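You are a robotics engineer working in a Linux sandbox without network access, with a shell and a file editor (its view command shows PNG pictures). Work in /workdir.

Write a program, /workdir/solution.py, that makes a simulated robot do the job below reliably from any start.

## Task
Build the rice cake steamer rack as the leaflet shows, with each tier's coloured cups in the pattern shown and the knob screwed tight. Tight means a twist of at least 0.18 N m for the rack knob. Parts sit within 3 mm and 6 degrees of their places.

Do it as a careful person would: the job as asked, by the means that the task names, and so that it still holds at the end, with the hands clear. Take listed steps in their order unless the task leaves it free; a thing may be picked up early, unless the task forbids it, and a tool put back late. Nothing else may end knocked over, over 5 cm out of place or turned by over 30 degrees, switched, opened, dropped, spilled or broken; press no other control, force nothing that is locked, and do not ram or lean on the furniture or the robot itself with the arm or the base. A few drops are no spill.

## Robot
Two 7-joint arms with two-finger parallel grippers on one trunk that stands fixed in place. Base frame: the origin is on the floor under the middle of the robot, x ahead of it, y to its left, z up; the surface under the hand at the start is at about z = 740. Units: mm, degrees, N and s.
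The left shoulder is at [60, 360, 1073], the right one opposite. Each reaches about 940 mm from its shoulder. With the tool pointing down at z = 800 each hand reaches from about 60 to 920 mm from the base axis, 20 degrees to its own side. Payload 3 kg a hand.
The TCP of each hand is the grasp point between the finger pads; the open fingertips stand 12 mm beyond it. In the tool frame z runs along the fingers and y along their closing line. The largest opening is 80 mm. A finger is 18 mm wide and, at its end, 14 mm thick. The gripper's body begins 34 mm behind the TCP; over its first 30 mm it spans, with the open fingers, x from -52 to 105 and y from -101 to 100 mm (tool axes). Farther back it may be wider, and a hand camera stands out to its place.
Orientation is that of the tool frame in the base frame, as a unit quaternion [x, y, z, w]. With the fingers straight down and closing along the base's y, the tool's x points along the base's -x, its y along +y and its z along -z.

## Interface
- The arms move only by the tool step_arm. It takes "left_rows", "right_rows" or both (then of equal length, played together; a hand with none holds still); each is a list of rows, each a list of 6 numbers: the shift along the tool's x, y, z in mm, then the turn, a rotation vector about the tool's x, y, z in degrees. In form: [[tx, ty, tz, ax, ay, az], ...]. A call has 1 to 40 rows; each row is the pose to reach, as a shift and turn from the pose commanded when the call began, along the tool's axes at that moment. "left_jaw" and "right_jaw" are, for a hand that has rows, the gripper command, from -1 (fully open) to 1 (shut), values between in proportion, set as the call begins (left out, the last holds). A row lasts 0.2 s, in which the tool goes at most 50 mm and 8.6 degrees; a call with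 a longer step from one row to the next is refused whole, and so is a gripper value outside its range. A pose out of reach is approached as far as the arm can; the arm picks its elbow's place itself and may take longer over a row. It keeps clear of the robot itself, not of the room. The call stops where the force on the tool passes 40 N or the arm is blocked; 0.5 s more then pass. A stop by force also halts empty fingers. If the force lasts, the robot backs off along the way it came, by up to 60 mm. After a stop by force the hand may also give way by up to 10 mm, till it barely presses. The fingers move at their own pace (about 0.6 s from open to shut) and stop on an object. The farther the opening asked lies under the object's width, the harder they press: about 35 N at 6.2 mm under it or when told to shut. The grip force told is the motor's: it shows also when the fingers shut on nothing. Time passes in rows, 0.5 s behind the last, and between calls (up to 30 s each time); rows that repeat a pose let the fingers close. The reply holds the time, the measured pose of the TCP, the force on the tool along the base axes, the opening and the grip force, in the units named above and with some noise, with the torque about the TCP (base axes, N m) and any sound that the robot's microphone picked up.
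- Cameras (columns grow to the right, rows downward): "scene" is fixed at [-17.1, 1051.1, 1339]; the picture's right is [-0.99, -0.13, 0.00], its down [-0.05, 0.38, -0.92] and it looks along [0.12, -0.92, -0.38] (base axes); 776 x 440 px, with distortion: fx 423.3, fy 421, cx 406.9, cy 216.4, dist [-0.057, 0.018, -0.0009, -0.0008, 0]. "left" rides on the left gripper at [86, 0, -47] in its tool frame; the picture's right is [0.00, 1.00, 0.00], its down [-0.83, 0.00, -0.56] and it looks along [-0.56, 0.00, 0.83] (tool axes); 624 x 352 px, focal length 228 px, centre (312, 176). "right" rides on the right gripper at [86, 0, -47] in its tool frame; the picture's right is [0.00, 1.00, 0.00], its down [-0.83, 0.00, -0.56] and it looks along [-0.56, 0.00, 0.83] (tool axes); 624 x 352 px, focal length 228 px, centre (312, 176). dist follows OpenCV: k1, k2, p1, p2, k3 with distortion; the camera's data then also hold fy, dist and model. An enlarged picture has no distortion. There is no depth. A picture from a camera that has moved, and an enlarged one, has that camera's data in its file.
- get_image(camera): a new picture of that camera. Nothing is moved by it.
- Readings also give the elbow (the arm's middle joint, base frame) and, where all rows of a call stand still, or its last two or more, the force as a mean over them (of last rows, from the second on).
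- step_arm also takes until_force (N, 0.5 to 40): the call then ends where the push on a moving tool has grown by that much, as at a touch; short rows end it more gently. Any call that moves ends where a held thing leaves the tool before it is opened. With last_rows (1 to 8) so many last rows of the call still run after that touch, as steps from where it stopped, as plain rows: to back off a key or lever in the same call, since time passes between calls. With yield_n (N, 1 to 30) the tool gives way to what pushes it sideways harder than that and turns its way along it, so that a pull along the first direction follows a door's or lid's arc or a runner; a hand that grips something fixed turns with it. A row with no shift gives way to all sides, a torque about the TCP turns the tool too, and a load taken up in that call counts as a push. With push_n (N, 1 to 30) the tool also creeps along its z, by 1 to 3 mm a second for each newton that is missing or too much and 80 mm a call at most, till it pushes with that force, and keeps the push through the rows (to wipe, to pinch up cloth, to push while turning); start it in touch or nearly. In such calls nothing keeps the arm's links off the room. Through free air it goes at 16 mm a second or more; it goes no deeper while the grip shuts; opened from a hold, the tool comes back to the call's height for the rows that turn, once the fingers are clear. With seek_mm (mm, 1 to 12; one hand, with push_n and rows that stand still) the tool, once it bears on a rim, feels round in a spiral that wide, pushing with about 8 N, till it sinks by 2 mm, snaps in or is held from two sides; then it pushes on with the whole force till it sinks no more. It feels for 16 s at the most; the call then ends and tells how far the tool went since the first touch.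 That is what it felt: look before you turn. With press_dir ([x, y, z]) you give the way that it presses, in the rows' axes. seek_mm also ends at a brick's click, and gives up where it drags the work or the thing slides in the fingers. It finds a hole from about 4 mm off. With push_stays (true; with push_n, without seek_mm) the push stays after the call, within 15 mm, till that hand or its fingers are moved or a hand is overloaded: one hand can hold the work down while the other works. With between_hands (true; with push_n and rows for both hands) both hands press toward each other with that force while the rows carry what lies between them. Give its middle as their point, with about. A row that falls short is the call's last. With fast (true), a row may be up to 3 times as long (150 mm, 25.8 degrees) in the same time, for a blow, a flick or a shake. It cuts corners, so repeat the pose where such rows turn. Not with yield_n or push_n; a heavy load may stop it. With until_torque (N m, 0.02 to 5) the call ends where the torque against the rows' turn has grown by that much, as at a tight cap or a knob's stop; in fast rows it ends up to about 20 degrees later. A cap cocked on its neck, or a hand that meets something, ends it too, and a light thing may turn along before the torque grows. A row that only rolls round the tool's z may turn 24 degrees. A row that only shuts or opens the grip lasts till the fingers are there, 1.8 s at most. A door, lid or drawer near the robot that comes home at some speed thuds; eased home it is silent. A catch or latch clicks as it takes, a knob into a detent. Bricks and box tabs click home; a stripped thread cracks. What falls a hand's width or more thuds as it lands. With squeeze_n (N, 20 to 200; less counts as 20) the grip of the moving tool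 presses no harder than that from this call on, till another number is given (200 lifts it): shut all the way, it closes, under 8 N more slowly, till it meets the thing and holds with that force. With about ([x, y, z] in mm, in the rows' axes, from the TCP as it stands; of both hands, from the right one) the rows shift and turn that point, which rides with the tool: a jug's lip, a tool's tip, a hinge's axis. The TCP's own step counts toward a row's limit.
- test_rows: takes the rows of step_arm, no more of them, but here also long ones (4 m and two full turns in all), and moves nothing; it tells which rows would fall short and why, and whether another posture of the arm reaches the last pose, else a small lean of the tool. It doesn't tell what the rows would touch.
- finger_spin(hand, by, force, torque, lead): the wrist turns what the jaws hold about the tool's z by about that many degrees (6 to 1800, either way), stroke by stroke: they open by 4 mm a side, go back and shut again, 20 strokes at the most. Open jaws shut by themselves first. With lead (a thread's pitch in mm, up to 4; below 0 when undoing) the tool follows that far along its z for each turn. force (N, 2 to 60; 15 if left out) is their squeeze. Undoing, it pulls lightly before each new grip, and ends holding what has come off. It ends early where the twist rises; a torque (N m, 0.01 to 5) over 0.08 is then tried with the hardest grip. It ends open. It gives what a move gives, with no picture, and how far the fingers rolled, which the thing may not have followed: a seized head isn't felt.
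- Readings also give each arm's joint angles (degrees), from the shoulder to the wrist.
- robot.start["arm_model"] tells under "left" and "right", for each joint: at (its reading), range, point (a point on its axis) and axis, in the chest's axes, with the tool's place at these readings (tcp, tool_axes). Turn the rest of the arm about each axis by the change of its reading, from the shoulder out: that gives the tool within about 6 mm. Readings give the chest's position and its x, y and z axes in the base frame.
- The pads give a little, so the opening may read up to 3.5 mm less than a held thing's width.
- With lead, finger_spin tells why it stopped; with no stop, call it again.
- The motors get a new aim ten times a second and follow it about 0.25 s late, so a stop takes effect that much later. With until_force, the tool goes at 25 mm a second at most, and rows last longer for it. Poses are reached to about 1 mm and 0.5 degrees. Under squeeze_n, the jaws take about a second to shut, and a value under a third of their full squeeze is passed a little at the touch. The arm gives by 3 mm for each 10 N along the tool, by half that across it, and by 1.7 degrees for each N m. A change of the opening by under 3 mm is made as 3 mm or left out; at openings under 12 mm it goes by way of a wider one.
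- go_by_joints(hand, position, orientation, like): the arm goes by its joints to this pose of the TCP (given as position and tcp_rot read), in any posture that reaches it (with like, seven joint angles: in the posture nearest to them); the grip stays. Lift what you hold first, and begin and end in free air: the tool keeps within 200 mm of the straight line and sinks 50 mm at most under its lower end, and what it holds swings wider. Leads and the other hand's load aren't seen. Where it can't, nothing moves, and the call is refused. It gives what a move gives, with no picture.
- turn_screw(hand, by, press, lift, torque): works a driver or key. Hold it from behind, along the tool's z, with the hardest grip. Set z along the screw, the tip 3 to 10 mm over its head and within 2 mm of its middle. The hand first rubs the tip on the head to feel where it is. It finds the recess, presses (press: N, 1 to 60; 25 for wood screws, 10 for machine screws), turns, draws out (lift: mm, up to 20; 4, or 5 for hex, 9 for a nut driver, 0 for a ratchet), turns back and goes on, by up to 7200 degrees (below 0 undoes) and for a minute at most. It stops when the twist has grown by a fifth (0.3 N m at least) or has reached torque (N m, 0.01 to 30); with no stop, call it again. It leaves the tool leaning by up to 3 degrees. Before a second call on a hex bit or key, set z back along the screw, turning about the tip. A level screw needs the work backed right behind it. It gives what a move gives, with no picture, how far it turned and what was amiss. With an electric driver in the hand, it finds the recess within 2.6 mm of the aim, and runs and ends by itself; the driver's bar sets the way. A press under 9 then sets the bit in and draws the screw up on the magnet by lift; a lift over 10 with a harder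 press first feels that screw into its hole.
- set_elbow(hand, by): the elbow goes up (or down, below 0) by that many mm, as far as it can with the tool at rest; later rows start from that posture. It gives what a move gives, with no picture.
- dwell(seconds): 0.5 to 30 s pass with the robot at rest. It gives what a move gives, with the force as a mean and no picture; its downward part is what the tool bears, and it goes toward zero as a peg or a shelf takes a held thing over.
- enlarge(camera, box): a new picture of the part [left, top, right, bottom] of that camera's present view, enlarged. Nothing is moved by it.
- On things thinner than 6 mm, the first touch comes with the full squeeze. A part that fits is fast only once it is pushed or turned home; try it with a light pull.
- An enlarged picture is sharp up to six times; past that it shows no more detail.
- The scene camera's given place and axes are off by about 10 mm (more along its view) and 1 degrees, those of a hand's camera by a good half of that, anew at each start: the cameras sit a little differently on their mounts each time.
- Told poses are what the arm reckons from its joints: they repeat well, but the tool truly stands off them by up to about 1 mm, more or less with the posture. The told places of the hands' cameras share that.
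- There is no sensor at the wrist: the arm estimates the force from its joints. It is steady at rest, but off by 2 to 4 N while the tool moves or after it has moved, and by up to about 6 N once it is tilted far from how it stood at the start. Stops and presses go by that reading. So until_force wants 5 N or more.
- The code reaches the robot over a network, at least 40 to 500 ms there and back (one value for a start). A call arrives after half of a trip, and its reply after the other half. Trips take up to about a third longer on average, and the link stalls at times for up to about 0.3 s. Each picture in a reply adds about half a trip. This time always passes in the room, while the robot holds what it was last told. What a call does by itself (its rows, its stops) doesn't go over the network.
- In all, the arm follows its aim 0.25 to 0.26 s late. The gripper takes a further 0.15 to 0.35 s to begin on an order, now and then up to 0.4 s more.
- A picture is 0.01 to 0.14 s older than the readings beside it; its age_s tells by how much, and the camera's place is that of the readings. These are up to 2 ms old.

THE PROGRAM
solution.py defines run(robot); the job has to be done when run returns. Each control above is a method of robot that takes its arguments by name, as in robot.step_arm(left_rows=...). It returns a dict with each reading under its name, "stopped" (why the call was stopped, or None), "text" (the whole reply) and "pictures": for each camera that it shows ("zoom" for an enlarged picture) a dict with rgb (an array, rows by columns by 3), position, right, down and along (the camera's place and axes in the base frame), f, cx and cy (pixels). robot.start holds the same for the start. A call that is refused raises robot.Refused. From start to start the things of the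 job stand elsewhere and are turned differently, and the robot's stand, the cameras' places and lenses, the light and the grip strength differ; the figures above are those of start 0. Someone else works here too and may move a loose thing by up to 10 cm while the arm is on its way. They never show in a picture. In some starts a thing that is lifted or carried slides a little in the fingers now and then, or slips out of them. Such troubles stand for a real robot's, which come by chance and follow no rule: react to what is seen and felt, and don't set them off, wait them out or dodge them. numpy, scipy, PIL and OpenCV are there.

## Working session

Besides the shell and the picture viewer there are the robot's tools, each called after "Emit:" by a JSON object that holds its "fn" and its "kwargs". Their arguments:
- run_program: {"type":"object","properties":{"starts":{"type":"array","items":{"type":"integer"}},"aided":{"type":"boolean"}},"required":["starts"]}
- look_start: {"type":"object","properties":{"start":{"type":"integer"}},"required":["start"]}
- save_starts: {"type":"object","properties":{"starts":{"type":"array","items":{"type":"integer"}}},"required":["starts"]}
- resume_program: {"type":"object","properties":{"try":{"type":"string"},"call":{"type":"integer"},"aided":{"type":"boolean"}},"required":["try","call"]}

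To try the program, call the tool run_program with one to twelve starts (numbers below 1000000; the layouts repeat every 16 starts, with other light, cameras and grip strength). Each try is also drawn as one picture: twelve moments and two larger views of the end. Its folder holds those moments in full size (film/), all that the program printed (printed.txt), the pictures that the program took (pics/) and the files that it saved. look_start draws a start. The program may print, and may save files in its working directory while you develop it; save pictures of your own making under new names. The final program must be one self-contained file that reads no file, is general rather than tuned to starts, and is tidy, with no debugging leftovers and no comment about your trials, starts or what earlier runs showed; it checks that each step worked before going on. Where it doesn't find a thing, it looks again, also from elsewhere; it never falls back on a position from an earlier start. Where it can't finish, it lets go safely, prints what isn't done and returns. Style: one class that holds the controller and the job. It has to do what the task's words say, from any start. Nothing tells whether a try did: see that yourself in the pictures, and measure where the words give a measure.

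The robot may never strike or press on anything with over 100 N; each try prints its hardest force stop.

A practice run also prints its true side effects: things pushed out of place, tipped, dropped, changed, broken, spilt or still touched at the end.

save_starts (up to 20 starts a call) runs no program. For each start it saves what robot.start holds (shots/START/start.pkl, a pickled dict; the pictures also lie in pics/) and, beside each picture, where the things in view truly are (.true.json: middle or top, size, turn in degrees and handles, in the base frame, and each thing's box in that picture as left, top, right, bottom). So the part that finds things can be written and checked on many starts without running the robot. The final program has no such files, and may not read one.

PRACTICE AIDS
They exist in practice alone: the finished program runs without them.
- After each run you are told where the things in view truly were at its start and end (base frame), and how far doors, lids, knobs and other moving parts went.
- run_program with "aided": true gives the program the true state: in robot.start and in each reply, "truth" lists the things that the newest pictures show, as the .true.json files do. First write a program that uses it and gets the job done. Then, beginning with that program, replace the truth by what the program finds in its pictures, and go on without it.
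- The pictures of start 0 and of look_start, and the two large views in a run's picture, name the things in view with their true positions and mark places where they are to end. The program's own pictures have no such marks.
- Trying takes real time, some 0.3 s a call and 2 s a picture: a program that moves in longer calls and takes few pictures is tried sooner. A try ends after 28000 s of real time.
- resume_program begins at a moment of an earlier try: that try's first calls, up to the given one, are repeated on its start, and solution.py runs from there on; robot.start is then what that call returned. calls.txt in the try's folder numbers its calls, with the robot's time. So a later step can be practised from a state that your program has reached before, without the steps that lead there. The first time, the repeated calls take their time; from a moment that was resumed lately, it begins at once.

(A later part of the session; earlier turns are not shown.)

Emit:
{"fn": "run_program", "kwargs": {"starts": [0], "aided": true}}

```text
start 0: the program ran to its end; ended at 77 s after 63 calls; force stops 0; side effects: none; picture: runs/003_start0/film.png
truly, at the start (base frame, mm): steamer rack base middle [575.0, -172.0, 800.0], turned -87.0 degrees; pink cake cup middle [672.0, 173.0, 762.0], turned -108.0 degrees; green cake cup middle [405.0, 122.0, 762.0], turned 64.0 degrees; pink cake cup middle [715.0, 254.0, 759.0], turned 135.0 degrees; green cake cup middle [498.0, 126.0, 762.0], turned -90.0 degrees; pink cake cup middle [492.0, 206.0, 762.0], turned 55.0 degrees; green cake cup middle [688.0, 19.0, 762.0], turned 125.0 degrees; yellow cake cup middle [485.0, 18.0, 762.0], turned 95.0 degrees; yellow cake cup middle [696.0, 92.0, 762.0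], turned 6.0 degrees; purple cake cup middle [413.0, 338.0, 754.0], turned -49.0 degrees; yellow cake cup middle [564.0, 46.0, 762.0], turned -172.0 degrees; yellow cake cup middle [576.0, 318.0, 754.0], turned -161.0 degrees; purple cake cup middle [580.0, 209.0, 762.0], turned -90.0 degrees; spacer tube middle [405.0, -233.0, 766.0], turned 18.0 degrees; steamer rack tier middle [598.0, -442.0, 767.0], turned 29.0 degrees; rack knob middle [367.0, -406.0, 755.0], turned -8.0 degrees
truly, at the end (base frame, mm): steamer rack base middle [575.0, -172.0, 800.0], turned -87.0 degrees; pink cake cup middle [672.0, 173.0, 762.0], turned -108.0 degrees; green cake cup middle [405.0, 122.0, 762.0], turned 64.0 degrees; pink cake cup middle [715.0, 254.0, 759.0], turned 135.0 degrees; green cake cup middle [498.0, 126.0, 762.0], turned -90.0 degrees; pink cake cup middle [492.0, 206.0, 762.0], turned 55.0 degrees; green cake cup middle [688.0, 19.0, 762.0], turned 125.0 degrees; yellow cake cup middle [485.0, 18.0, 762.0], turned 95.0 degrees; yellow cake cup middle [696.0, 92.0, 762.0], turned 6.0 degrees; purple cake cup middle [413.0, 338.0, 754.0], turned -49.0 degrees; yellow cake cup middle [564.0, 46.0, 762.0], turned -172.0 degrees; yellow cake cup middle [576.0, 318.0, 754.0], turned -161.0 degrees; purple cake cup middle [580.0, 209.0, 762.0], turned -90.0 degrees; spacer tube middle [405.0, -233.0, 766.0], turned 18.0 degrees; steamer rack tier middle [598.0, -442.0, 767.0], turned 29.0 degrees; rack knob middle [367.0, -406.0, 755.0], turned -8.0 degrees
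, 36.0, 30.0], 'yaw': -8.0, 'tilt': 0, 'foot_top_z': [740.0, 770.0]}], 'pictures': {}}
{'stopped': None, 'text': 'every row is in reach', 'every row is in reach': '', 'truth': [{'name': 'steamer rack base', 'centre': [575.0, -172.0, 800.0], 'size': [190.0, 190.0, 120.0], 'yaw': -87.0, 'tilt': 0, 'foot_top_z': [740.0, 860.0]}, {'name': 'pink cake cup', 'centre': [672.0, 173.0, 762.0], 'size': [49.0, 47.0, 28.0], 'yaw': -108.0, 'tilt': 0, 'foot_top_z': [748.0, 776.0]}, {'name': 'green cake cup', 'centre': [405.0, 122.0, 762.0], 'size': [49.0, 47.0, 28.0], 'yaw': 64.0, 'tilt': 0, 'foot_top_z': [748.0, 776.0]}, {'name': 'pink cake cup', 'centre': [715.0, 254.0, 759.0], 'size': [49.0, 47.0, 28.0], 'yaw': 135.0, 'tilt': 21, 'foot_top_z': [734.0, 783.0]}, {'name': 'green cake cup', 'centre': [498.0, 126.0, 762.0], 'size': [49.0, 47.0, 28.0], 'yaw': -90.0, 'tilt': 0, 'foot_top_z': [748.0, 776.0]}, {'name': 'pink cake cup', 'centre': [492.0, 206.0, 762.0], 'size': [49.0, 47.0, 28.0], 'yaw': 55.0, 'tilt': 0, 'foot_top_z': [748.0, 776.0]}, {'name': 'green cake cup', 'centre': [688.0, 19.0, 762.0], 'size': [49.0, 47.0, 28.0], 'yaw': 125.0, 'tilt': 0, 'foot_top_z': [748.0, 776.0]}, {'name': 'yellow cake cup', 'centre': [485.0, 18.0, 762.0], 'size': [49.0, 47.0, 28.0], 'yaw': 95.0, 'tilt': 0, 'foot_top_z': [748.0, 776.0]}, {'name': 'yellow cake cup', 'centre': [696.0, 92.0, 762.0], 'size': [49.0, 47.0, 28.0], 'yaw': 6.0, 'tilt': 0, 'foot_top_z': [748.0, 776.0]}, {'name': 'purple cake cup', 'centre': [413.0, 338.0, 754.0], 'size': [49.0, 47.0, 28.0], 'yaw': -49.0, 'tilt': 0, 'foot_top_z': [740.0, 768.0]}, {'name': 'yellow cake cup', 'centre': [564.0, 46.0, 762.0], 'size': [49.0, 47.0, 28.0], 'yaw': -172.0, 'tilt': 0, 'foot_top_z': [748.0, 776.0]}, {'name': 'yellow cake cup', 'centre':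 [576.0, 318.0, 754.0], 'size': [49.0, 47.0, 28.0], 'yaw': -161.0, 'tilt': 0, 'foot_top_z': [740.0, 768.0]}, {'name': 'purple cake cup', 'centre': [580.0, 209.0, 762.0], 'size': [49.0, 47.0, 28.0], 'yaw': -90.0, 'tilt': 0, 'foot_top_z': [748.0, 776.0]}, {'name': 'spacer tube', 'centre': [405.0, -233.0, 766.0], 'size': [22.0, 21.0, 52.0], 'yaw': 18.0, 'tilt': 0, 'foot_top_z': [740.0, 792.0]}, {'name': 'steamer rack tier', 'centre': [598.0, -442.0, 767.0], 'size': [190.0, 190.0, 38.0], 'yaw': 29.0, 'tilt': 0, 'foot_top_z': [748.0, 786.0]}, {'name': 'rack knob', 'centre': [367.0, -406.0, 755.0], 'size': [36.0, 36.0, 30.0], 'yaw': -8.0, 'tilt': 0, 'foot_top_z': [740.0, 770.0]}], 'pictures': {}}
```

```bash
cd /workdir; R=runs/003_start0; ls $R; cut -c1-330 $R/printed.txt | cut -c1-300 | grep -v '^move.*None' ; grep ^move $R/printed.txt | awk 'NR<12' | cut -c1-130; ls $R/pics/*.png | tr '\n' ' ' | sed 's/runs\/003_start0\/pics\///g'
```

```text
base0.pkl
base1.pkl
base2.pkl
base3.pkl
base4.pkl
base5.pkl
base6.pkl
base7.pkl
baseside.pkl
calls.txt
cupside.pkl
cuptop.pkl
film
film.png
grip0.pkl
grip1.pkl
grip2.pkl
grip3.pkl
grip4.pkl
grip5.pkl
hub.pkl
knobside.pkl
knobtop.pkl
pics
printed.txt
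rodtop.pkl
solution.py
spside.pkl
sptop.pkl
tier0.pkl
tier1.pkl
tier2.pkl
tier3.pkl
tier4.pkl
[13.1, 0.7, 9.8, 139.9, -0.2, 39.5, 23.0]
[9.7, 29.3, 7.9, 93.9, 4.7, 85.1, 16.0]
[4.3, 5.0, 12.2, 132.6, -5.5, 45.9, -39.4]
[0.1, 11.8, 15.2, 124.7, -10.8, 43.1, -97.3]
[16.8, 23.8, 9.3, 107.2, -18.0, 70.7, -24.6]
[21.0, 6.9, 3.7, 130.3, 4.6, 44.8, 61.3]
[18.4, 9.5, 1.2, 126.8, 20.4, 43.2, 84.8]
[13.9, -8.7, 8.9, 162.1, -43.9, 9.9, 65.1]
{'stopped': None, 'text': 'every row is in reach', 'every row is in reach': '', 'truth': [{'name': 'steamer rack base', 'centre': [575.0, -172.0, 800.0], 'size': [190.0, 190.0, 120.0], 'yaw': -87.0, 'tilt': 0, 'foot_top_z': [740.0, 860.0]}, {'name': 'pink cake cup', 'centre': [672.0, 173.0, 762.0], 
{'stopped': None, 'text': 'right hand would fall short: row 1 (row 1: joint 6, 7 at its end (1 is at the shoulder); short by 2.0 mm and 77.0 degrees; another posture of the arm reaches the last pose)', 'right hand would fall short': 'row 1 (row 1: joint 6, 7 at its end (1 is at the shoulder); short 
{'stopped': None, 'text': 'every row is in reach', 'every row is in reach': '', 'truth': [{'name': 'steamer rack base', 'centre': [575.0, -172.0, 800.0], 'size': [190.0, 190.0, 120.0], 'yaw': -87.0, 'tilt': 0, 'foot_top_z': [740.0, 860.0]}, {'name': 'pink cake cup', 'centre': [672.0, 173.0, 762.0], 
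move left [ 450.  450. 1050.] -> [449.5, 448.9, 1050.3] [0.8, 1.4, 0.2] 80.0 None 1.8 []
move right [ 504.3 -172.   936.9] -> [504.0, -172.5, 937.1] [-0.1, 0.4, 0.1] 80.0 None 3.9 []
move right [ 602.8 -172.   948. ] -> [602.6, -172.3, 947.6] [0.6, 0.2, 2.0] 80.0 None 5.7 []
move right [ 546.2 -221.9  941.4] -> [546.2, -222.0, 941.7] [-0.1, 2.2, 0.4] 80.0 None 8.6 []
move right [ 603.8 -221.9  941.4] -> [603.6, -222.1, 941.6] [-2.2, 0.7, -0.4] 80.0 None 11.2 []
move right [ 582.9 -158.3  920.1] -> [582.5, -158.9, 920.3] [0.0, 1.1, 1.0] 80.0 None 13.9 []
move right [ 530.9 -135.   941.4] -> [530.9, -135.0, 941.2] [0.0, -0.1, -0.4] 80.0 None 17.5 []
move right [ 570.9 -148.5  948.5] -> [570.7, -148.7, 948.3] [-1.0, 0.4, 0.6] 80.0 None 19.8 []
move right [ 426.4 -172.   910.8] -> [426.2, -172.5, 910.8] [-0.9, -0.4, 0.2] 80.0 None 23.0 []
move right [ 465.6 -235.2  880.3] -> [465.4, -236.0, 879.8] [-2.5, -1.2, 0.8] 80.0 None 27.4 []
move right [ 511.1 -208.9  908.5] -> [510.8, -209.2, 908.3] [-2.5, -1.2, 0.8] 80.0 None 28.8 []
000_left.png 000_right.png 000_scene.png 003_zoom.png 006_zoom.png 008_zoom.png 011_zoom.png 013_zoom.png 016_zoom.png 018_zoom.png 021_zoom.png 023_zoom.png 026_zoom.png 029_zoom.png 032_zoom.png 034_zoom.png 037_zoom.png 039_zoom.png 041_zoom.png 044_zoom.png 046_zoom.png 048_zoom.png 050_zoom.png 054_zoom.png 057_zoom.png 062_left.png 063_zoom.png 065_zoom.png 068_zoom.png 070_zoom.png 072_zoom.png 
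```

```bash
cd /workdir; cat > tmp/gp.py <<'E'
import sys,cv2,numpy as np,pickle
out=sys.argv[1]; cols=int(sys.argv[2]); d=sys.argv[3]
ims=[]
for f in sys.argv[4:]:
    p=pickle.load(open(f'{d}/{f}.pkl','rb'))[0]
    im=p['rgb'][::-1,::-1,::-1].copy()
    cv2.putText(im,f,(3,14),0,0.45,(0,0,255),1)
    ims.append(im)
while len(ims)%cols: ims.append(np.zeros_like(ims[0]))
cv2.imwrite(out,np.vstack([np.hstack(ims[i:i+cols]) for i in range(0,len(ims),cols)]))
E
R=runs/003_start0; python3 tmp/gp.py tmp/a.png 2 $R grip0 grip1 grip2 grip3 grip4 grip5; python3 tmp/gp.py tmp/b.png 3 $R base1 baseside rodtop tier1 tier4 hub knobside knobtop sptop spside cupside cuptop
```

```text
(no output)
```

View /workdir/tmp/a.png

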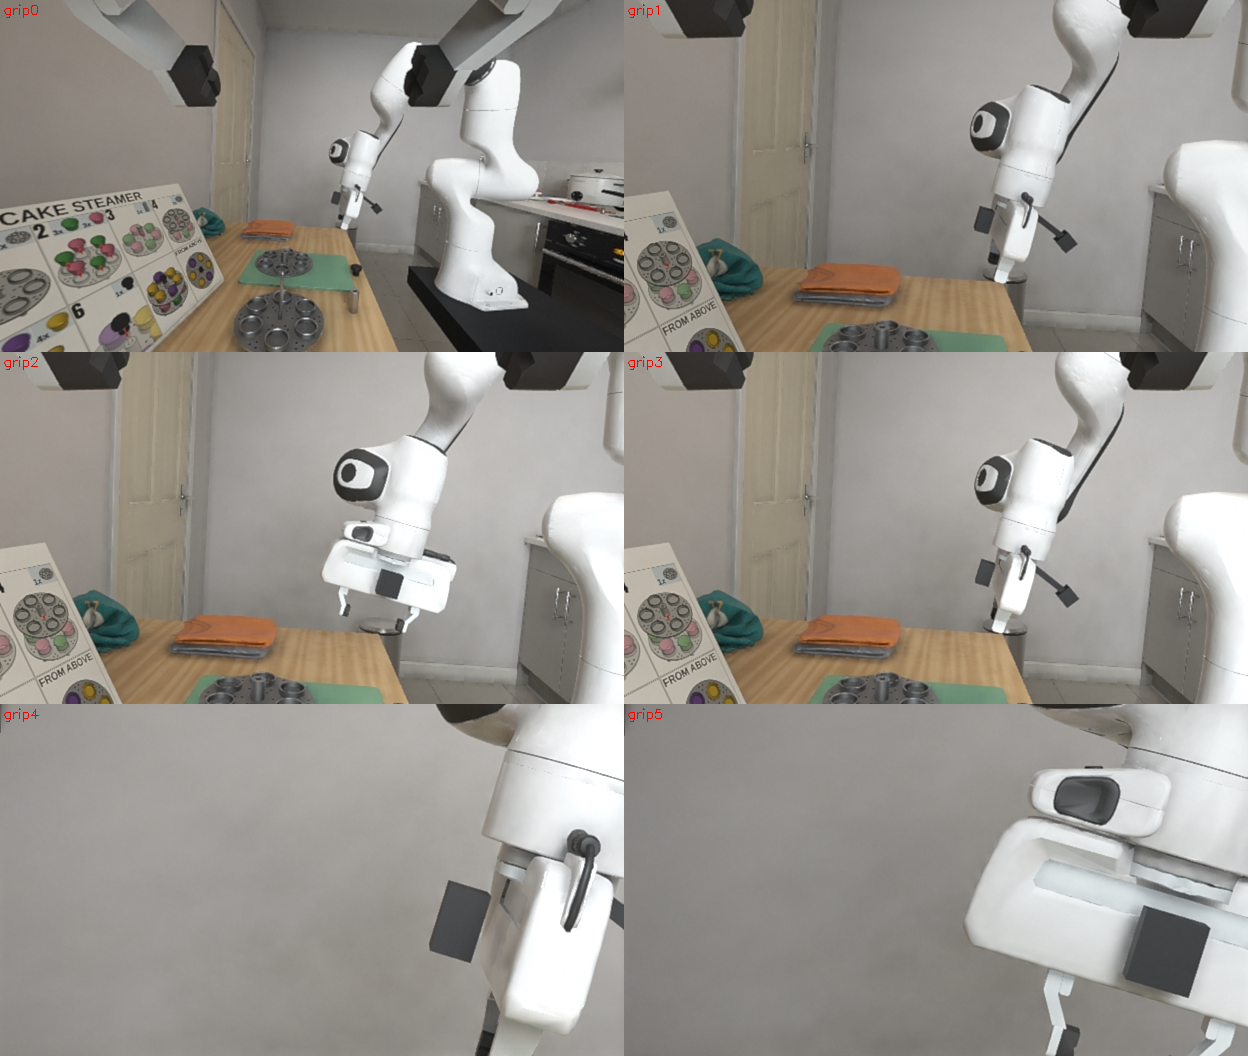

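View /workdir/tmp/b.png

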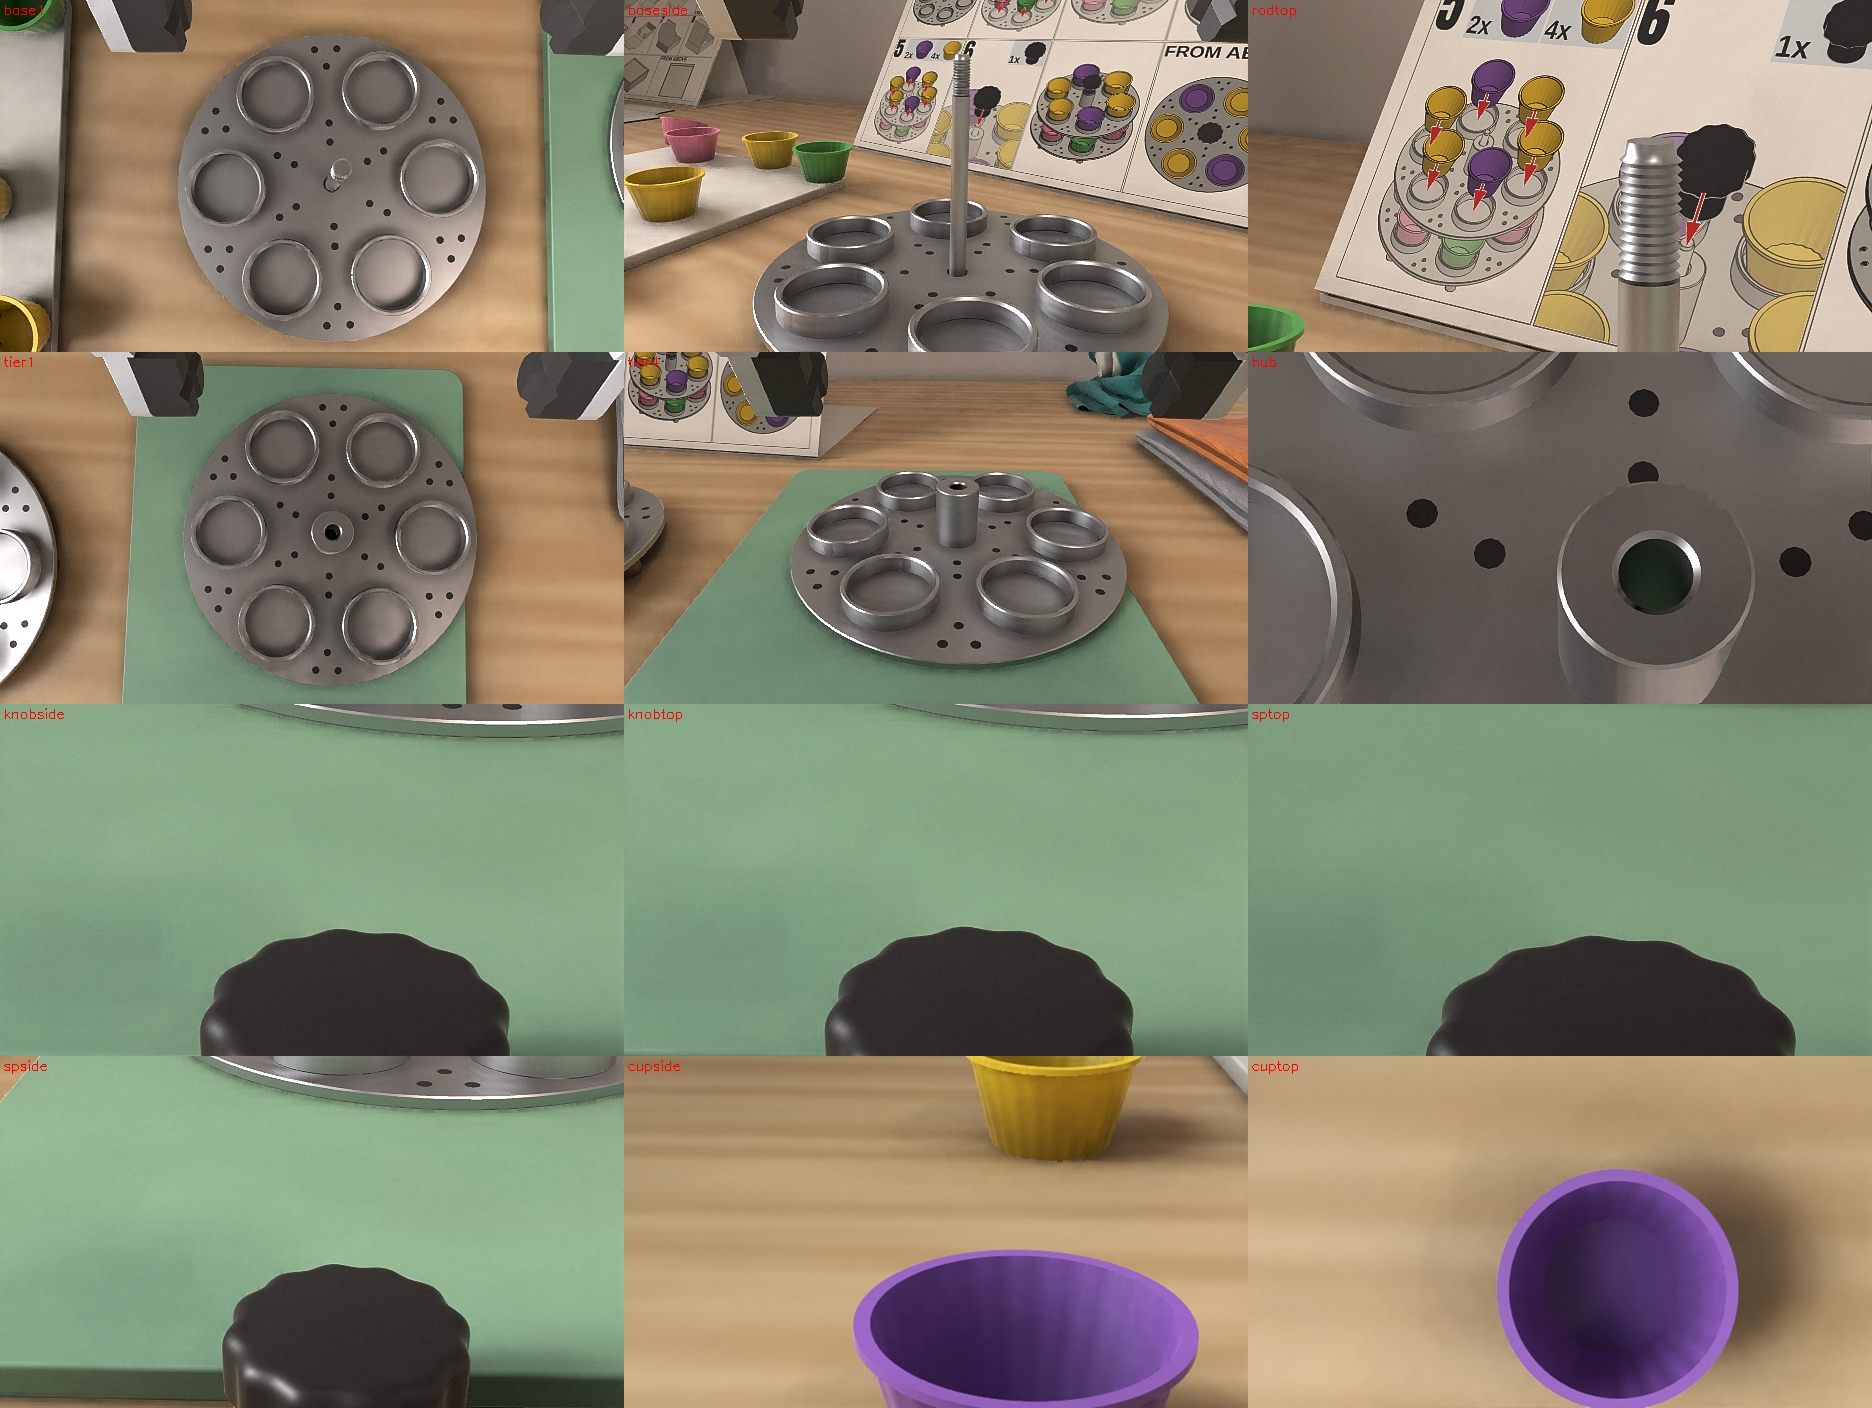

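```bash
cd /workdir; R=runs/003_start0; grep ^move $R/printed.txt | awk 'NR>17' | cut -c1-260; grep "would fall" $R/printed.txt | cut -c1-600; python3 - <<'E'
import pickle
for n in ['knobside','knobtop','grip0']:
    p,l,t=pickle.load(open(f'/workdir/runs/003_start0/{n}.pkl','rb'))
    print(l['text'] if n=='knobside' else l['right_joint angles'])
E
```

```text
move right [ 615.2 -442.   869.8] -> [614.6, -442.1, 870.0] [-0.1, 1.8, 1.2] 80.0 None 46.5 []
move right [ 304.5 -406.   825.4] -> [358.2, -411.9, 834.1] [-0.9, 0.3, -0.5] 80.0 None 48.9 []
move right [ 396.7 -406.   859.4] -> [358.4, -411.9, 834.2] [-0.7, -0.5, -0.5] 80.0 None 49.7 []
move right [ 434.7 -233.   881.4] -> [358.4, -412.0, 834.2] [-0.8, -0.6, -0.5] 80.0 None 50.5 []
move right [ 348.9 -233.   841.6] -> [358.6, -412.4, 833.0] [-0.8, -0.6, -0.2] 80.0 None 51.4 []
move right [ 450. -300. 1000.] -> [416.3, -445.8, 910.8] [-0.7, 0.7, -0.2] 80.0 None 53.2 []
move left [350.5 338.  824.4] -> [360.8, 349.9, 848.2] [0.8, 1.3, -0.1] 80.0 None 57.1 []
move left [450.4 338.  854.4] -> [462.3, 348.6, 871.9] [2.0, 1.2, -0.6] 80.0 None 60.0 []
move left [ 450.  350. 1000.] -> [470.8, 360.2, 1017.0] [0.8, 0.8, 0.9] 80.0 None 61.4 []
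move right [ 500.  -50. 1000.] -> [419.1, -424.3, 909.3] [-0.9, -0.1, 0.1] 80.0 None 62.3 []
move left [ 500.   188.  1125.8] -> [528.9, 199.0, 1139.4] [1.8, 1.5, 1.0] 80.0 None 65.9 []
move right [ 500.  -50. 1000.] -> [419.5, -423.9, 909.9] [-1.3, 0.6, -0.4] 80.0 None 69.0 []
move right [ 500.  -50. 1000.] -> [418.3, -423.6, 906.9] [-1.5, -1.1, 1.0] 50.0 None 72.2 []
move left [ 500.   188.  1075.8] -> [525.7, 198.6, 1089.6] [1.5, 2.9, 2.9] 80.0 None 73.7 []
move right [ 500.  -50. 1000.] -> [418.8, -423.9, 907.2] [-2.0, -0.5, -0.5] 50.0 None 76.7 []
{'stopped': None, 'text': 'right hand would fall short: row 1 (row 1: joint 6, 7 at its end (1 is at the shoulder); short by 2.0 mm and 77.0 degrees; another posture of the arm reaches the last pose)', 'right hand would fall short': 'row 1 (row 1: joint 6, 7 at its end (1 is at the shoulder); short by 2.0 mm and 77.0 degrees; another posture of the arm reaches the last pose)', 'truth': [{'name': 'steamer rack base', 'centre': [575.0, -172.0, 800.0], 'size': [190.0, 190.0, 120.0], 'yaw': -87.0, 'tilt': 0, 'foot_top_z': [740.0, 860.0]}, {'name': 'pink cake cup', 'centre': [672.0, 173.0, 762.0], 
time_s: 48.9
left_position: [450.0, 449.4, 1050.3]
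left_tcp_rot: [0.0, 1.0, 0.0, 0.0]
left_ft_force: [0.9, 0.6, 0.9]
left_moment: [-0.17, 0.23, -0.02]
left_finger_gap: 80.0
left_gripper_force: 0.0
left_joint angles: [-3.6, -24.9, -8.9, 147.1, -4.4, 57.6, -9.3]
left_elbow: [0.1, 369.0, 1394.1]
right_position: [358.2, -411.9, 834.1]
right_tcp_rot: [-0.001, 0.971, -0.001, 0.238]
right_ft_force: [-0.9, 0.3, -0.5]
right_moment: [-0.17, -0.04, -0.18]
right_finger_gap: 80.0
right_gripper_force: 0.1
right_joint angles: [56.7, -35.7, -100.2, 168.1, -136.4, 20.2, 84.0]
right_elbow: [19.9, -569.1, 1320.8]
right hand out of reach, approached as far as the arm can: row 7 (row 7: the arm would meet the robot's body; short by 15.0 mm and 2.0 degrees)
right joints allow a turn about the tool's z of: [0.0, 0.0]
chest position: [0.2, 0.1, 1072.9]
chest axes: [[1.0, -0.0002, -0.0003], [0.0002, 1.0, -0.0002], [0.0003, 0.0002, 1.0]]
[57.1, -35.0, -100.0, 167.9, -135.2, 19.7, 83.6]
[60.7, 18.0, -84.7, 142.4, -134.4, -32.1, 119.8]
```

```bash
cd /workdir; cat > dev/geo.py <<'E'
import numpy as np, cv2, pickle
from scipy.spatial.transform import Rotation as Rot
from scipy.optimize import least_squares
from scipy import ndimage as ni
def load(d,n): return pickle.load(open(f'{d}/{n}.pkl','rb'))
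def cam(p,he):
    R=np.array([p['right'],p['down'],p['along']]).T
    u,_,v=np.linalg.svd(R); R=u@v
    return np.array(p['position'])+R@he[:3], R@Rot.from_rotvec(he[3:6],degrees=True).as_matrix()
def proj(p,he,X):
    c,R=cam(p,he); q=(np.asarray(X)-c)@R
    f=p['f']*(1+he[6]/100 if len(he)>6 else 1)
    return q[...,:2]/q[...,2:]*f+[p['cx']-.5,p['cy']-.5]
def back(p,he,uv,z):
    c,R=cam(p,he); uv=np.asarray(uv,float)
    d=np.concatenate([(uv-[p['cx']-.5,p['cy']-.5])/p['f'],np.ones(uv.shape[:-1]+(1,))],-1)@R.T
    return c+d*((z-c[2])/d[...,2])[...,None]
def holes(g):
    r1,r2,r3,r4,a=g
    return np.array([[r*np.cos(np.radians(30+60*k+b)),r*np.sin(np.radians(30+60*k+b)),0] for k in range(6) for r,b in [(r1,0),(r2,0),(r3,0),(r4,a),(r4,-a)]])
def blobs(p,s):
    g=np.log(p['rgb'].astype(float).mean(2)+8)
    d=ni.gaussian_filter(g,s*1.8)-ni.gaussian_filter(g,s*.7)
    m=(d==ni.maximum_filter(d,5))&(d>0.12)
    out=[]
    for y,x in zip(*np.nonzero(m)):
        if 0<x<623 and 0<y<351:
            out.append([x+.5*(d[y,x-1]-d[y,x+1])/(d[y,x-1]+d[y,x+1]-2*d[y,x]),y+.5*(d[y-1,x]-d[y+1,x])/(d[y-1,x]+d[y+1,x]-2*d[y,x])])
    return np.array(out)
E
cat > tmp/ba.py <<'E'
import sys; sys.path.insert(0,'dev')
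from geo import *
D='runs/003_start0'
P=[(load(D,f'base{i}')[0],0) for i in range(8)]+[(load(D,f'tier{i}')[0],1) for i in range(5)]
B=[blobs(p,2.5) for p,_ in P]
x=np.r_[np.zeros(7),575,-172,752,-87,598,-442,751,29,23.5,35,74,86,4.5]
def pts(x,k):
    q=x[7+4*k:11+4*k]; return holes(x[15:20])@Rot.from_euler('z',q[3],degrees=True).as_matrix().T+q[:3]
# first shift per view by voting
M=[]
for (p,k),b in zip(P,B):
    u=proj(p,x[:7],pts(x,k)); d=(b[None]-u[:,None]).reshape(-1,2); d=d[np.abs(d).max(1)<30]
    sc=[(np.linalg.norm(d-e,axis=1)<3.5).sum() for e in d]; e=d[np.argmax(sc)]
    dd=np.linalg.norm(u[:,None]+e-b[None],axis=2); M.append((np.nonzero(dd.min(1)<4)[0],dd.argmin(1)))
for it in range(4):
    def res(x): return np.concatenate([(proj(p,x[:7],pts(x,k))[m[0]]-b[m[1][m[0]]]).ravel() for (p,k),b,m in zip(P,B,M)]+[[x[6]*100]])
    x=least_squares(res,x,loss='soft_l1',f_scale=.5).x
    M=[]
    for (p,k),b in zip(P,B):
        dd=np.linalg.norm(proj(p,x[:7],pts(x,k))[:,None]-b[None],axis=2); M.append((np.nonzero(dd.min(1)<2.5)[0],dd.argmin(1)))
np.set_printoptions(precision=2,suppress=True,linewidth=150)
print(x[:7],x[7:11],x[11:15],x[15:])
for (p,k),b,m in zip(P,B,M):
    e=proj(p,x[:7],pts(x,k))[m[0]]-b[m[1][m[0]]]; print(len(e),e.mean(0),e.std(0),p['f'],p['cx'],p['cy'])
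np.save('tmp/he0.npy',x)
E
python3 tmp/ba.py; ls -la --time-style=full-iso runs/003_start0/ | awk '{print $7,$9}' | sort | sed -n '2p;3p;$p'; ls -l --time-style=full-iso solution.py
```

```text
[11.68  6.38 -5.92  0.45  0.22 -0.42  0.  ] [ 574.5  -171.46  755.2   -87.14] [ 598.42 -441.13  751.26   28.76] [26.12 38.16 74.34 85.68  4.71]
28 [-0.35  0.35] [0.35 0.08] 456.8 312.0 176.0
30 [0.39 0.17] [0.06 0.06] 456.8 312.0 176.0
30 [-0.02 -0.13] [0.49 0.4 ] 456.8 312.0 176.0
29 [-0.1   0.12] [0.35 0.1 ] 456.8 312.0 176.0
30 [ 0.09 -0.03] [0.13 0.15] 456.8 312.0 176.0
30 [-0.03 -0.16] [0.23 0.14] 456.8 312.0 176.0
30 [0.   0.03] [0.12 0.14] 456.8 312.0 176.0
24 [-0.13 -0.13] [0.18 0.31] 456.8 312.0 176.0
28 [-0.13  0.04] [0.07 0.08] 411.0 312.0 176.0
30 [-0.15 -0.15] [0.09 0.08] 411.0 312.0 176.0
29 [0.08 0.08] [0.06 0.09] 411.0 312.0 176.0
29 [ 0.32 -0.31] [0.1  0.15] 411.0 312.0 176.0
22 [-0.24 -0.02] [0.34 0.69] 411.0 312.0 176.0
00:00:00.000000000 calls.txt
00:00:00.000000000 film.png
14:51:45.316645068 .
-rw-r--r-- 1 agent agent 4686 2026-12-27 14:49:50.732171472 +0000 solution.py
```

```bash
cd /workdir; cat > tmp/ov.py <<'E'
import sys; sys.path.insert(0,'dev')
from geo import *
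D='runs/003_start0'; x=np.load('tmp/he0.npy'); he=x[:7]
t=np.radians(np.arange(0,360,10))
def circ(c,r): return np.c_[c[0]+r*np.cos(t),c[1]+r*np.sin(t),c[2]+0*t]
def draw(n,cs,box=None,k=2):
    p=load(D,n)[0]; im=cv2.resize(p['rgb'][:,:,::-1],None,fx=k,fy=k,interpolation=cv2.INTER_CUBIC)
    for c in cs:
        for u in (proj(p,he,c)+.5)*k-.5: cv2.circle(im,(int(round(u[0])),int(round(u[1]))),1,(0,0,255),-1)
    return im[::-1,::-1]
def plate(q,R=64,ri=19.5,ro=22.5,h=8):
    o=[circ(q[:3],95)]
    for k in range(6):
        a=np.radians(q[3]+60*k); c=q[:3]+[R*np.cos(a),R*np.sin(a),0]
        o+=[circ(c+[0,0,h],ri),circ(c+[0,0,h],ro)]
    return o
b=x[7:11]; T=x[11:15]; T=T+[0,0,0,0]
pb=plate(b)+[circ([b[0],b[1],860],3),circ([b[0],b[1],858],4),circ([b[0],b[1],842],4)]
pt=plate(T)+[circ([T[0],T[1],786],11),circ([T[0],T[1],786],4.3),circ([T[0],T[1],786],5.1)]
cv2.imwrite('tmp/a.png',np.vstack([np.hstack([draw('base1',pb)[:,250:1050],draw('baseside',pb)[:,200:1200]]),np.hstack([draw('rodtop',pb)[:,400:1200],draw('hub',pt)[:,100:1100]])]))
E
python3 tmp/ov.py
```

```text
(no output)
```

View /workdir/tmp/a.png

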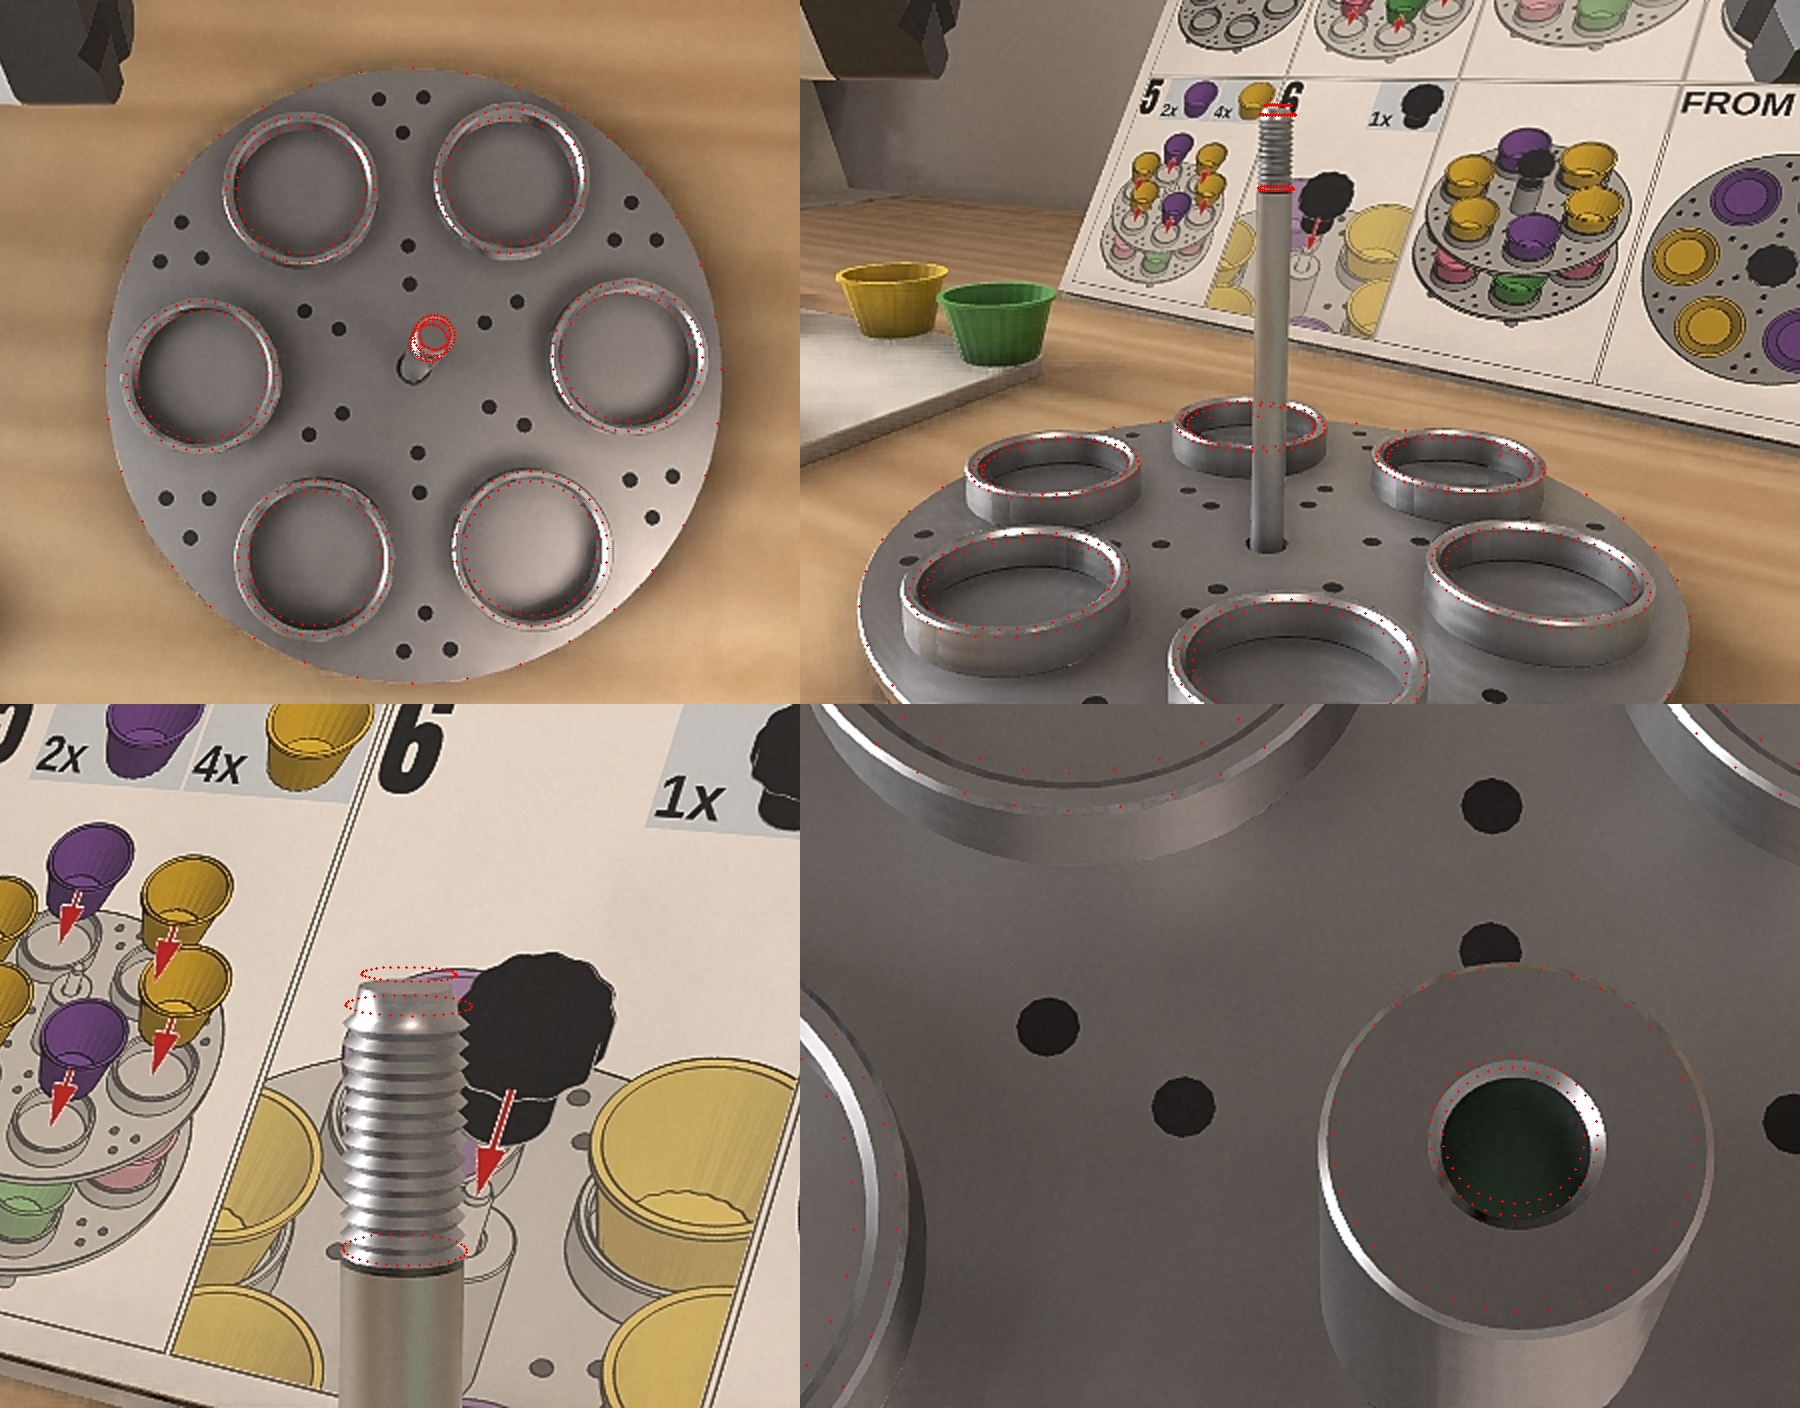

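```bash
cd /workdir; cat > dev/base.py <<'E'
import numpy as np, cv2, pickle, time
from scipy.spatial.transform import Rotation as Rot

DOWN = np.diag([-1.0, 1.0, -1.0])
def rz(a): return Rot.from_euler('z', a, degrees=True).as_matrix()
def ry(a): return Rot.from_euler('y', a, degrees=True).as_matrix()
def rx(a): return Rot.from_euler('x', a, degrees=True).as_matrix()
SH = {'left': np.array([60., 360, 1073]), 'right': np.array([60., -360, 1073])}
def split(h, p, R):
    z = R[:, 2]
    ax = np.cross([0, 0, -1], z); s = np.linalg.norm(ax)
    lean = ax / max(s, 1e-9) * np.degrees(np.arctan2(s, -z[2]))
    M = Rot.from_rotvec(lean, degrees=True).as_matrix().T @ R @ DOWN
    yaw = np.degrees(np.arctan2(M[1, 0], M[0, 0]))
    w = p - 207 * z - SH[h]
    mid = np.degrees(np.arctan2(w[1], w[0])) + (-45 if h == 'left' else 45)
    return np.r_[p, lean, mid + (yaw - mid + 180) % 360 - 180]
def join(v):
    return v[:3], Rot.from_rotvec(v[3:6], degrees=True).as_matrix() @ rz(v[6]) @ DOWN

class C:
    def __init__(s, robot):
        s.r = robot; s.last = robot.start; s.note(robot.start); s.quiet = False
    def note(s, rep):
        if 'left_position' in rep: s.last = rep
        if rep.get('truth'): s.tr = rep['truth']
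        return rep
    def pose(s, h):
        return np.array(s.last[h + '_position'], float), Rot.from_quat(s.last[h + '_tcp_rot']).as_matrix()
    def rows(s, h, poses, step, turn):
        p0, R0 = s.pose(h); a = split(h, p0, R0); out = []
        for p, R in poses:
            b = split(h, np.array(p, float), R); d = b - a
            n = int(max(1, np.ceil(np.linalg.norm(d[:3]) / step), np.ceil(np.hypot(np.linalg.norm(d[3:6]), d[6]) / turn)))
            for i in range(n):
                q, Q = join(a + d * (i + 1) / n)
                out.append([float(v) for v in np.r_[R0.T @ (q - p0), Rot.from_matrix(R0.T @ Q).as_rotvec(degrees=True)]])
            a = b
        return out
    def test(s, h, poses):
        return s.r.test_rows(**{h + '_rows': s.rows(h, poses, 300, 45)})['text']
    def move(s, h, p, R=None, step=45, turn=7.5, hold=0, jaw=None, **kw):
        R = s.pose(h)[1] if R is None else R
        while True:
            rows = s.rows(h, [(p, R)], step, turn)
            more = len(rows) + hold > 40
            a = {h + '_rows': rows[:30] if more else rows + [rows[-1]] * hold}
            if jaw is not None: a[h + '_jaw'] = jaw
            rep = s.note(s.r.step_arm(**a, **kw))
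            if not more or rep['stopped'] or 'out of reach' in rep['text']: break
        extra = [l for l in rep['text'].split('\n') if not l.startswith(('left_', 'right_', 'time', 'chest', 'left joints', 'right joints'))]
        if not s.quiet or extra: print('move', h, np.round(p, 1), '->', rep[h + '_position'], rep[h + '_ft_force'], rep[h + '_finger_gap'], np.round(rep[h + '_joint angles']).astype(int), rep['stopped'], extra or '')
        return rep
    def pic(s, cam, box=None, name=None):
        rep = s.r.get_image(camera=cam) if box is None else s.r.enlarge(camera=cam, box=box)
        s.note(rep)
        p = rep['pictures'][cam if box is None else 'zoom']
        if name:
            pickle.dump((p, {k: v for k, v in s.last.items() if k != 'pictures'}, rep.get('truth')), open(name + '.pkl', 'wb'))
        return p
    def lookpose(s, target, dist, yaw, elev):
        R = rz(yaw) @ ry(elev - 55.86) @ DOWN
        cam = np.array(target, float) - dist * (R @ np.array([-0.5612, 0, 0.8277]))
        return cam - R @ np.array([86, 0, -47.0]), R
    def look(s, h, target, dist, yaw, elev):
        return s.move(h, *s.lookpose(target, dist, yaw, elev), hold=2)
    def zoom(s, cam, k, name=None, at=(312, 176)):
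        w, hh = 312 / k, 176 / k
        at = np.clip(at, [w, hh], [624 - w, 352 - hh])
        return s.pic(cam, [float(at[0] - w), float(at[1] - hh), float(at[0] + w), float(at[1] + hh)], name)
E
cat > dev/e3.py <<'E'
def run(robot):
    c = C(robot)
    c.move('left', [480, 360, 1000], DOWN)
    c.move('right', [400, -600, 1000], DOWN)
    t0 = time.time(); n = 0
    for az in (0, -50):
      for rel in (0, -90, 90, -170):
        for lean in (0, 15, 30, 45):
            line = ''
            for rho in (190, 220, 250, 280, 310, 340):
                R = rz(az) @ ry(lean) @ rz(rel) @ DOWN
                p = np.array([60 + rho * np.cos(np.radians(az)), 360 + rho * np.sin(np.radians(az)), 763])
                t = c.test('left', [(p + [0, 0, 130], R), (p, R)]); n += 1
                line += ' ok ' if 'every row' in t else ' ' + ('body' if 'body' in t else t.split(': ', 2)[2][:12].split(' at')[0]) + ' '
            print(az, rel, lean, line)
    print('time per test', (time.time() - t0) / n)
    for lean in (0, -10, -20, -30):
        line = ''
        for rho in (780, 795, 810, 830, 850, 870, 890):
            R = ry(lean) @ DOWN; p = np.array([60 + rho, 360, 763])
            t = c.test('left', [(p + [0, 0, 130], R), (p, R)])
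            line += ' ok ' if 'every row' in t else ' no '
        print('far', lean, line)
    c.move('right', [500, -80, 950], DOWN)
    c.look('left', [500, -80, 1020], 380, -90, 15); c.zoom('left', 2.5, 'grip0')
    c.move('right', [500, -80, 950], rz(90) @ DOWN); c.zoom('left', 2.5, 'grip1')
    c.move('right', [500, -80, 950], rz(-90) @ DOWN, jaw=-0.25); c.zoom('left', 2.5, 'grip2')
    c.look('left', [500, -80, 960], 260, -90, 10); c.zoom('left', 5, 'grip3')
    c.move('right', [500, -80, 950], DOWN); c.zoom('left', 4, 'grip4')
    c.move('left', [480, 360, 1000], DOWN)
    c.move('right', [500, -360, 1000], DOWN, jaw=-1)
    c.look('right', [367, -406, 755], 200, 180, 25); c.zoom('right', 6, 'knobside')
    c.move('right', [500, -360, 1000], DOWN)
    c.look('right', [405, -233, 792], 170, 0, 80); c.zoom('right', 6, 'sptop')
    c.look('right', [405, -233, 766], 200, 110, 30); c.zoom('right', 5, 'spside')
    c.move('right', [500, -360, 1000], DOWN)
    c.look('left', [576, 318, 754], 170, 0, 25); c.zoom('left', 5, 'cupside')
    c.look('left', [576, 318, 754], 170, 0, 80); c.zoom('left', 4, 'cuptop')
    B = [575, -172, 755]; i = 0
    for yaw, el, d in [(-45, 56, 280), (-45, 80, 280), (30, 60, 280), (-130, 70, 280)]:
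        c.move('right', [400, -600, 1000], DOWN)
        c.look('left', B, d, yaw, el); c.zoom('left', 2, f'base{i}'); i += 1
E
cat dev/base.py dev/e3.py > solution.py
```

```text
(no output)
```

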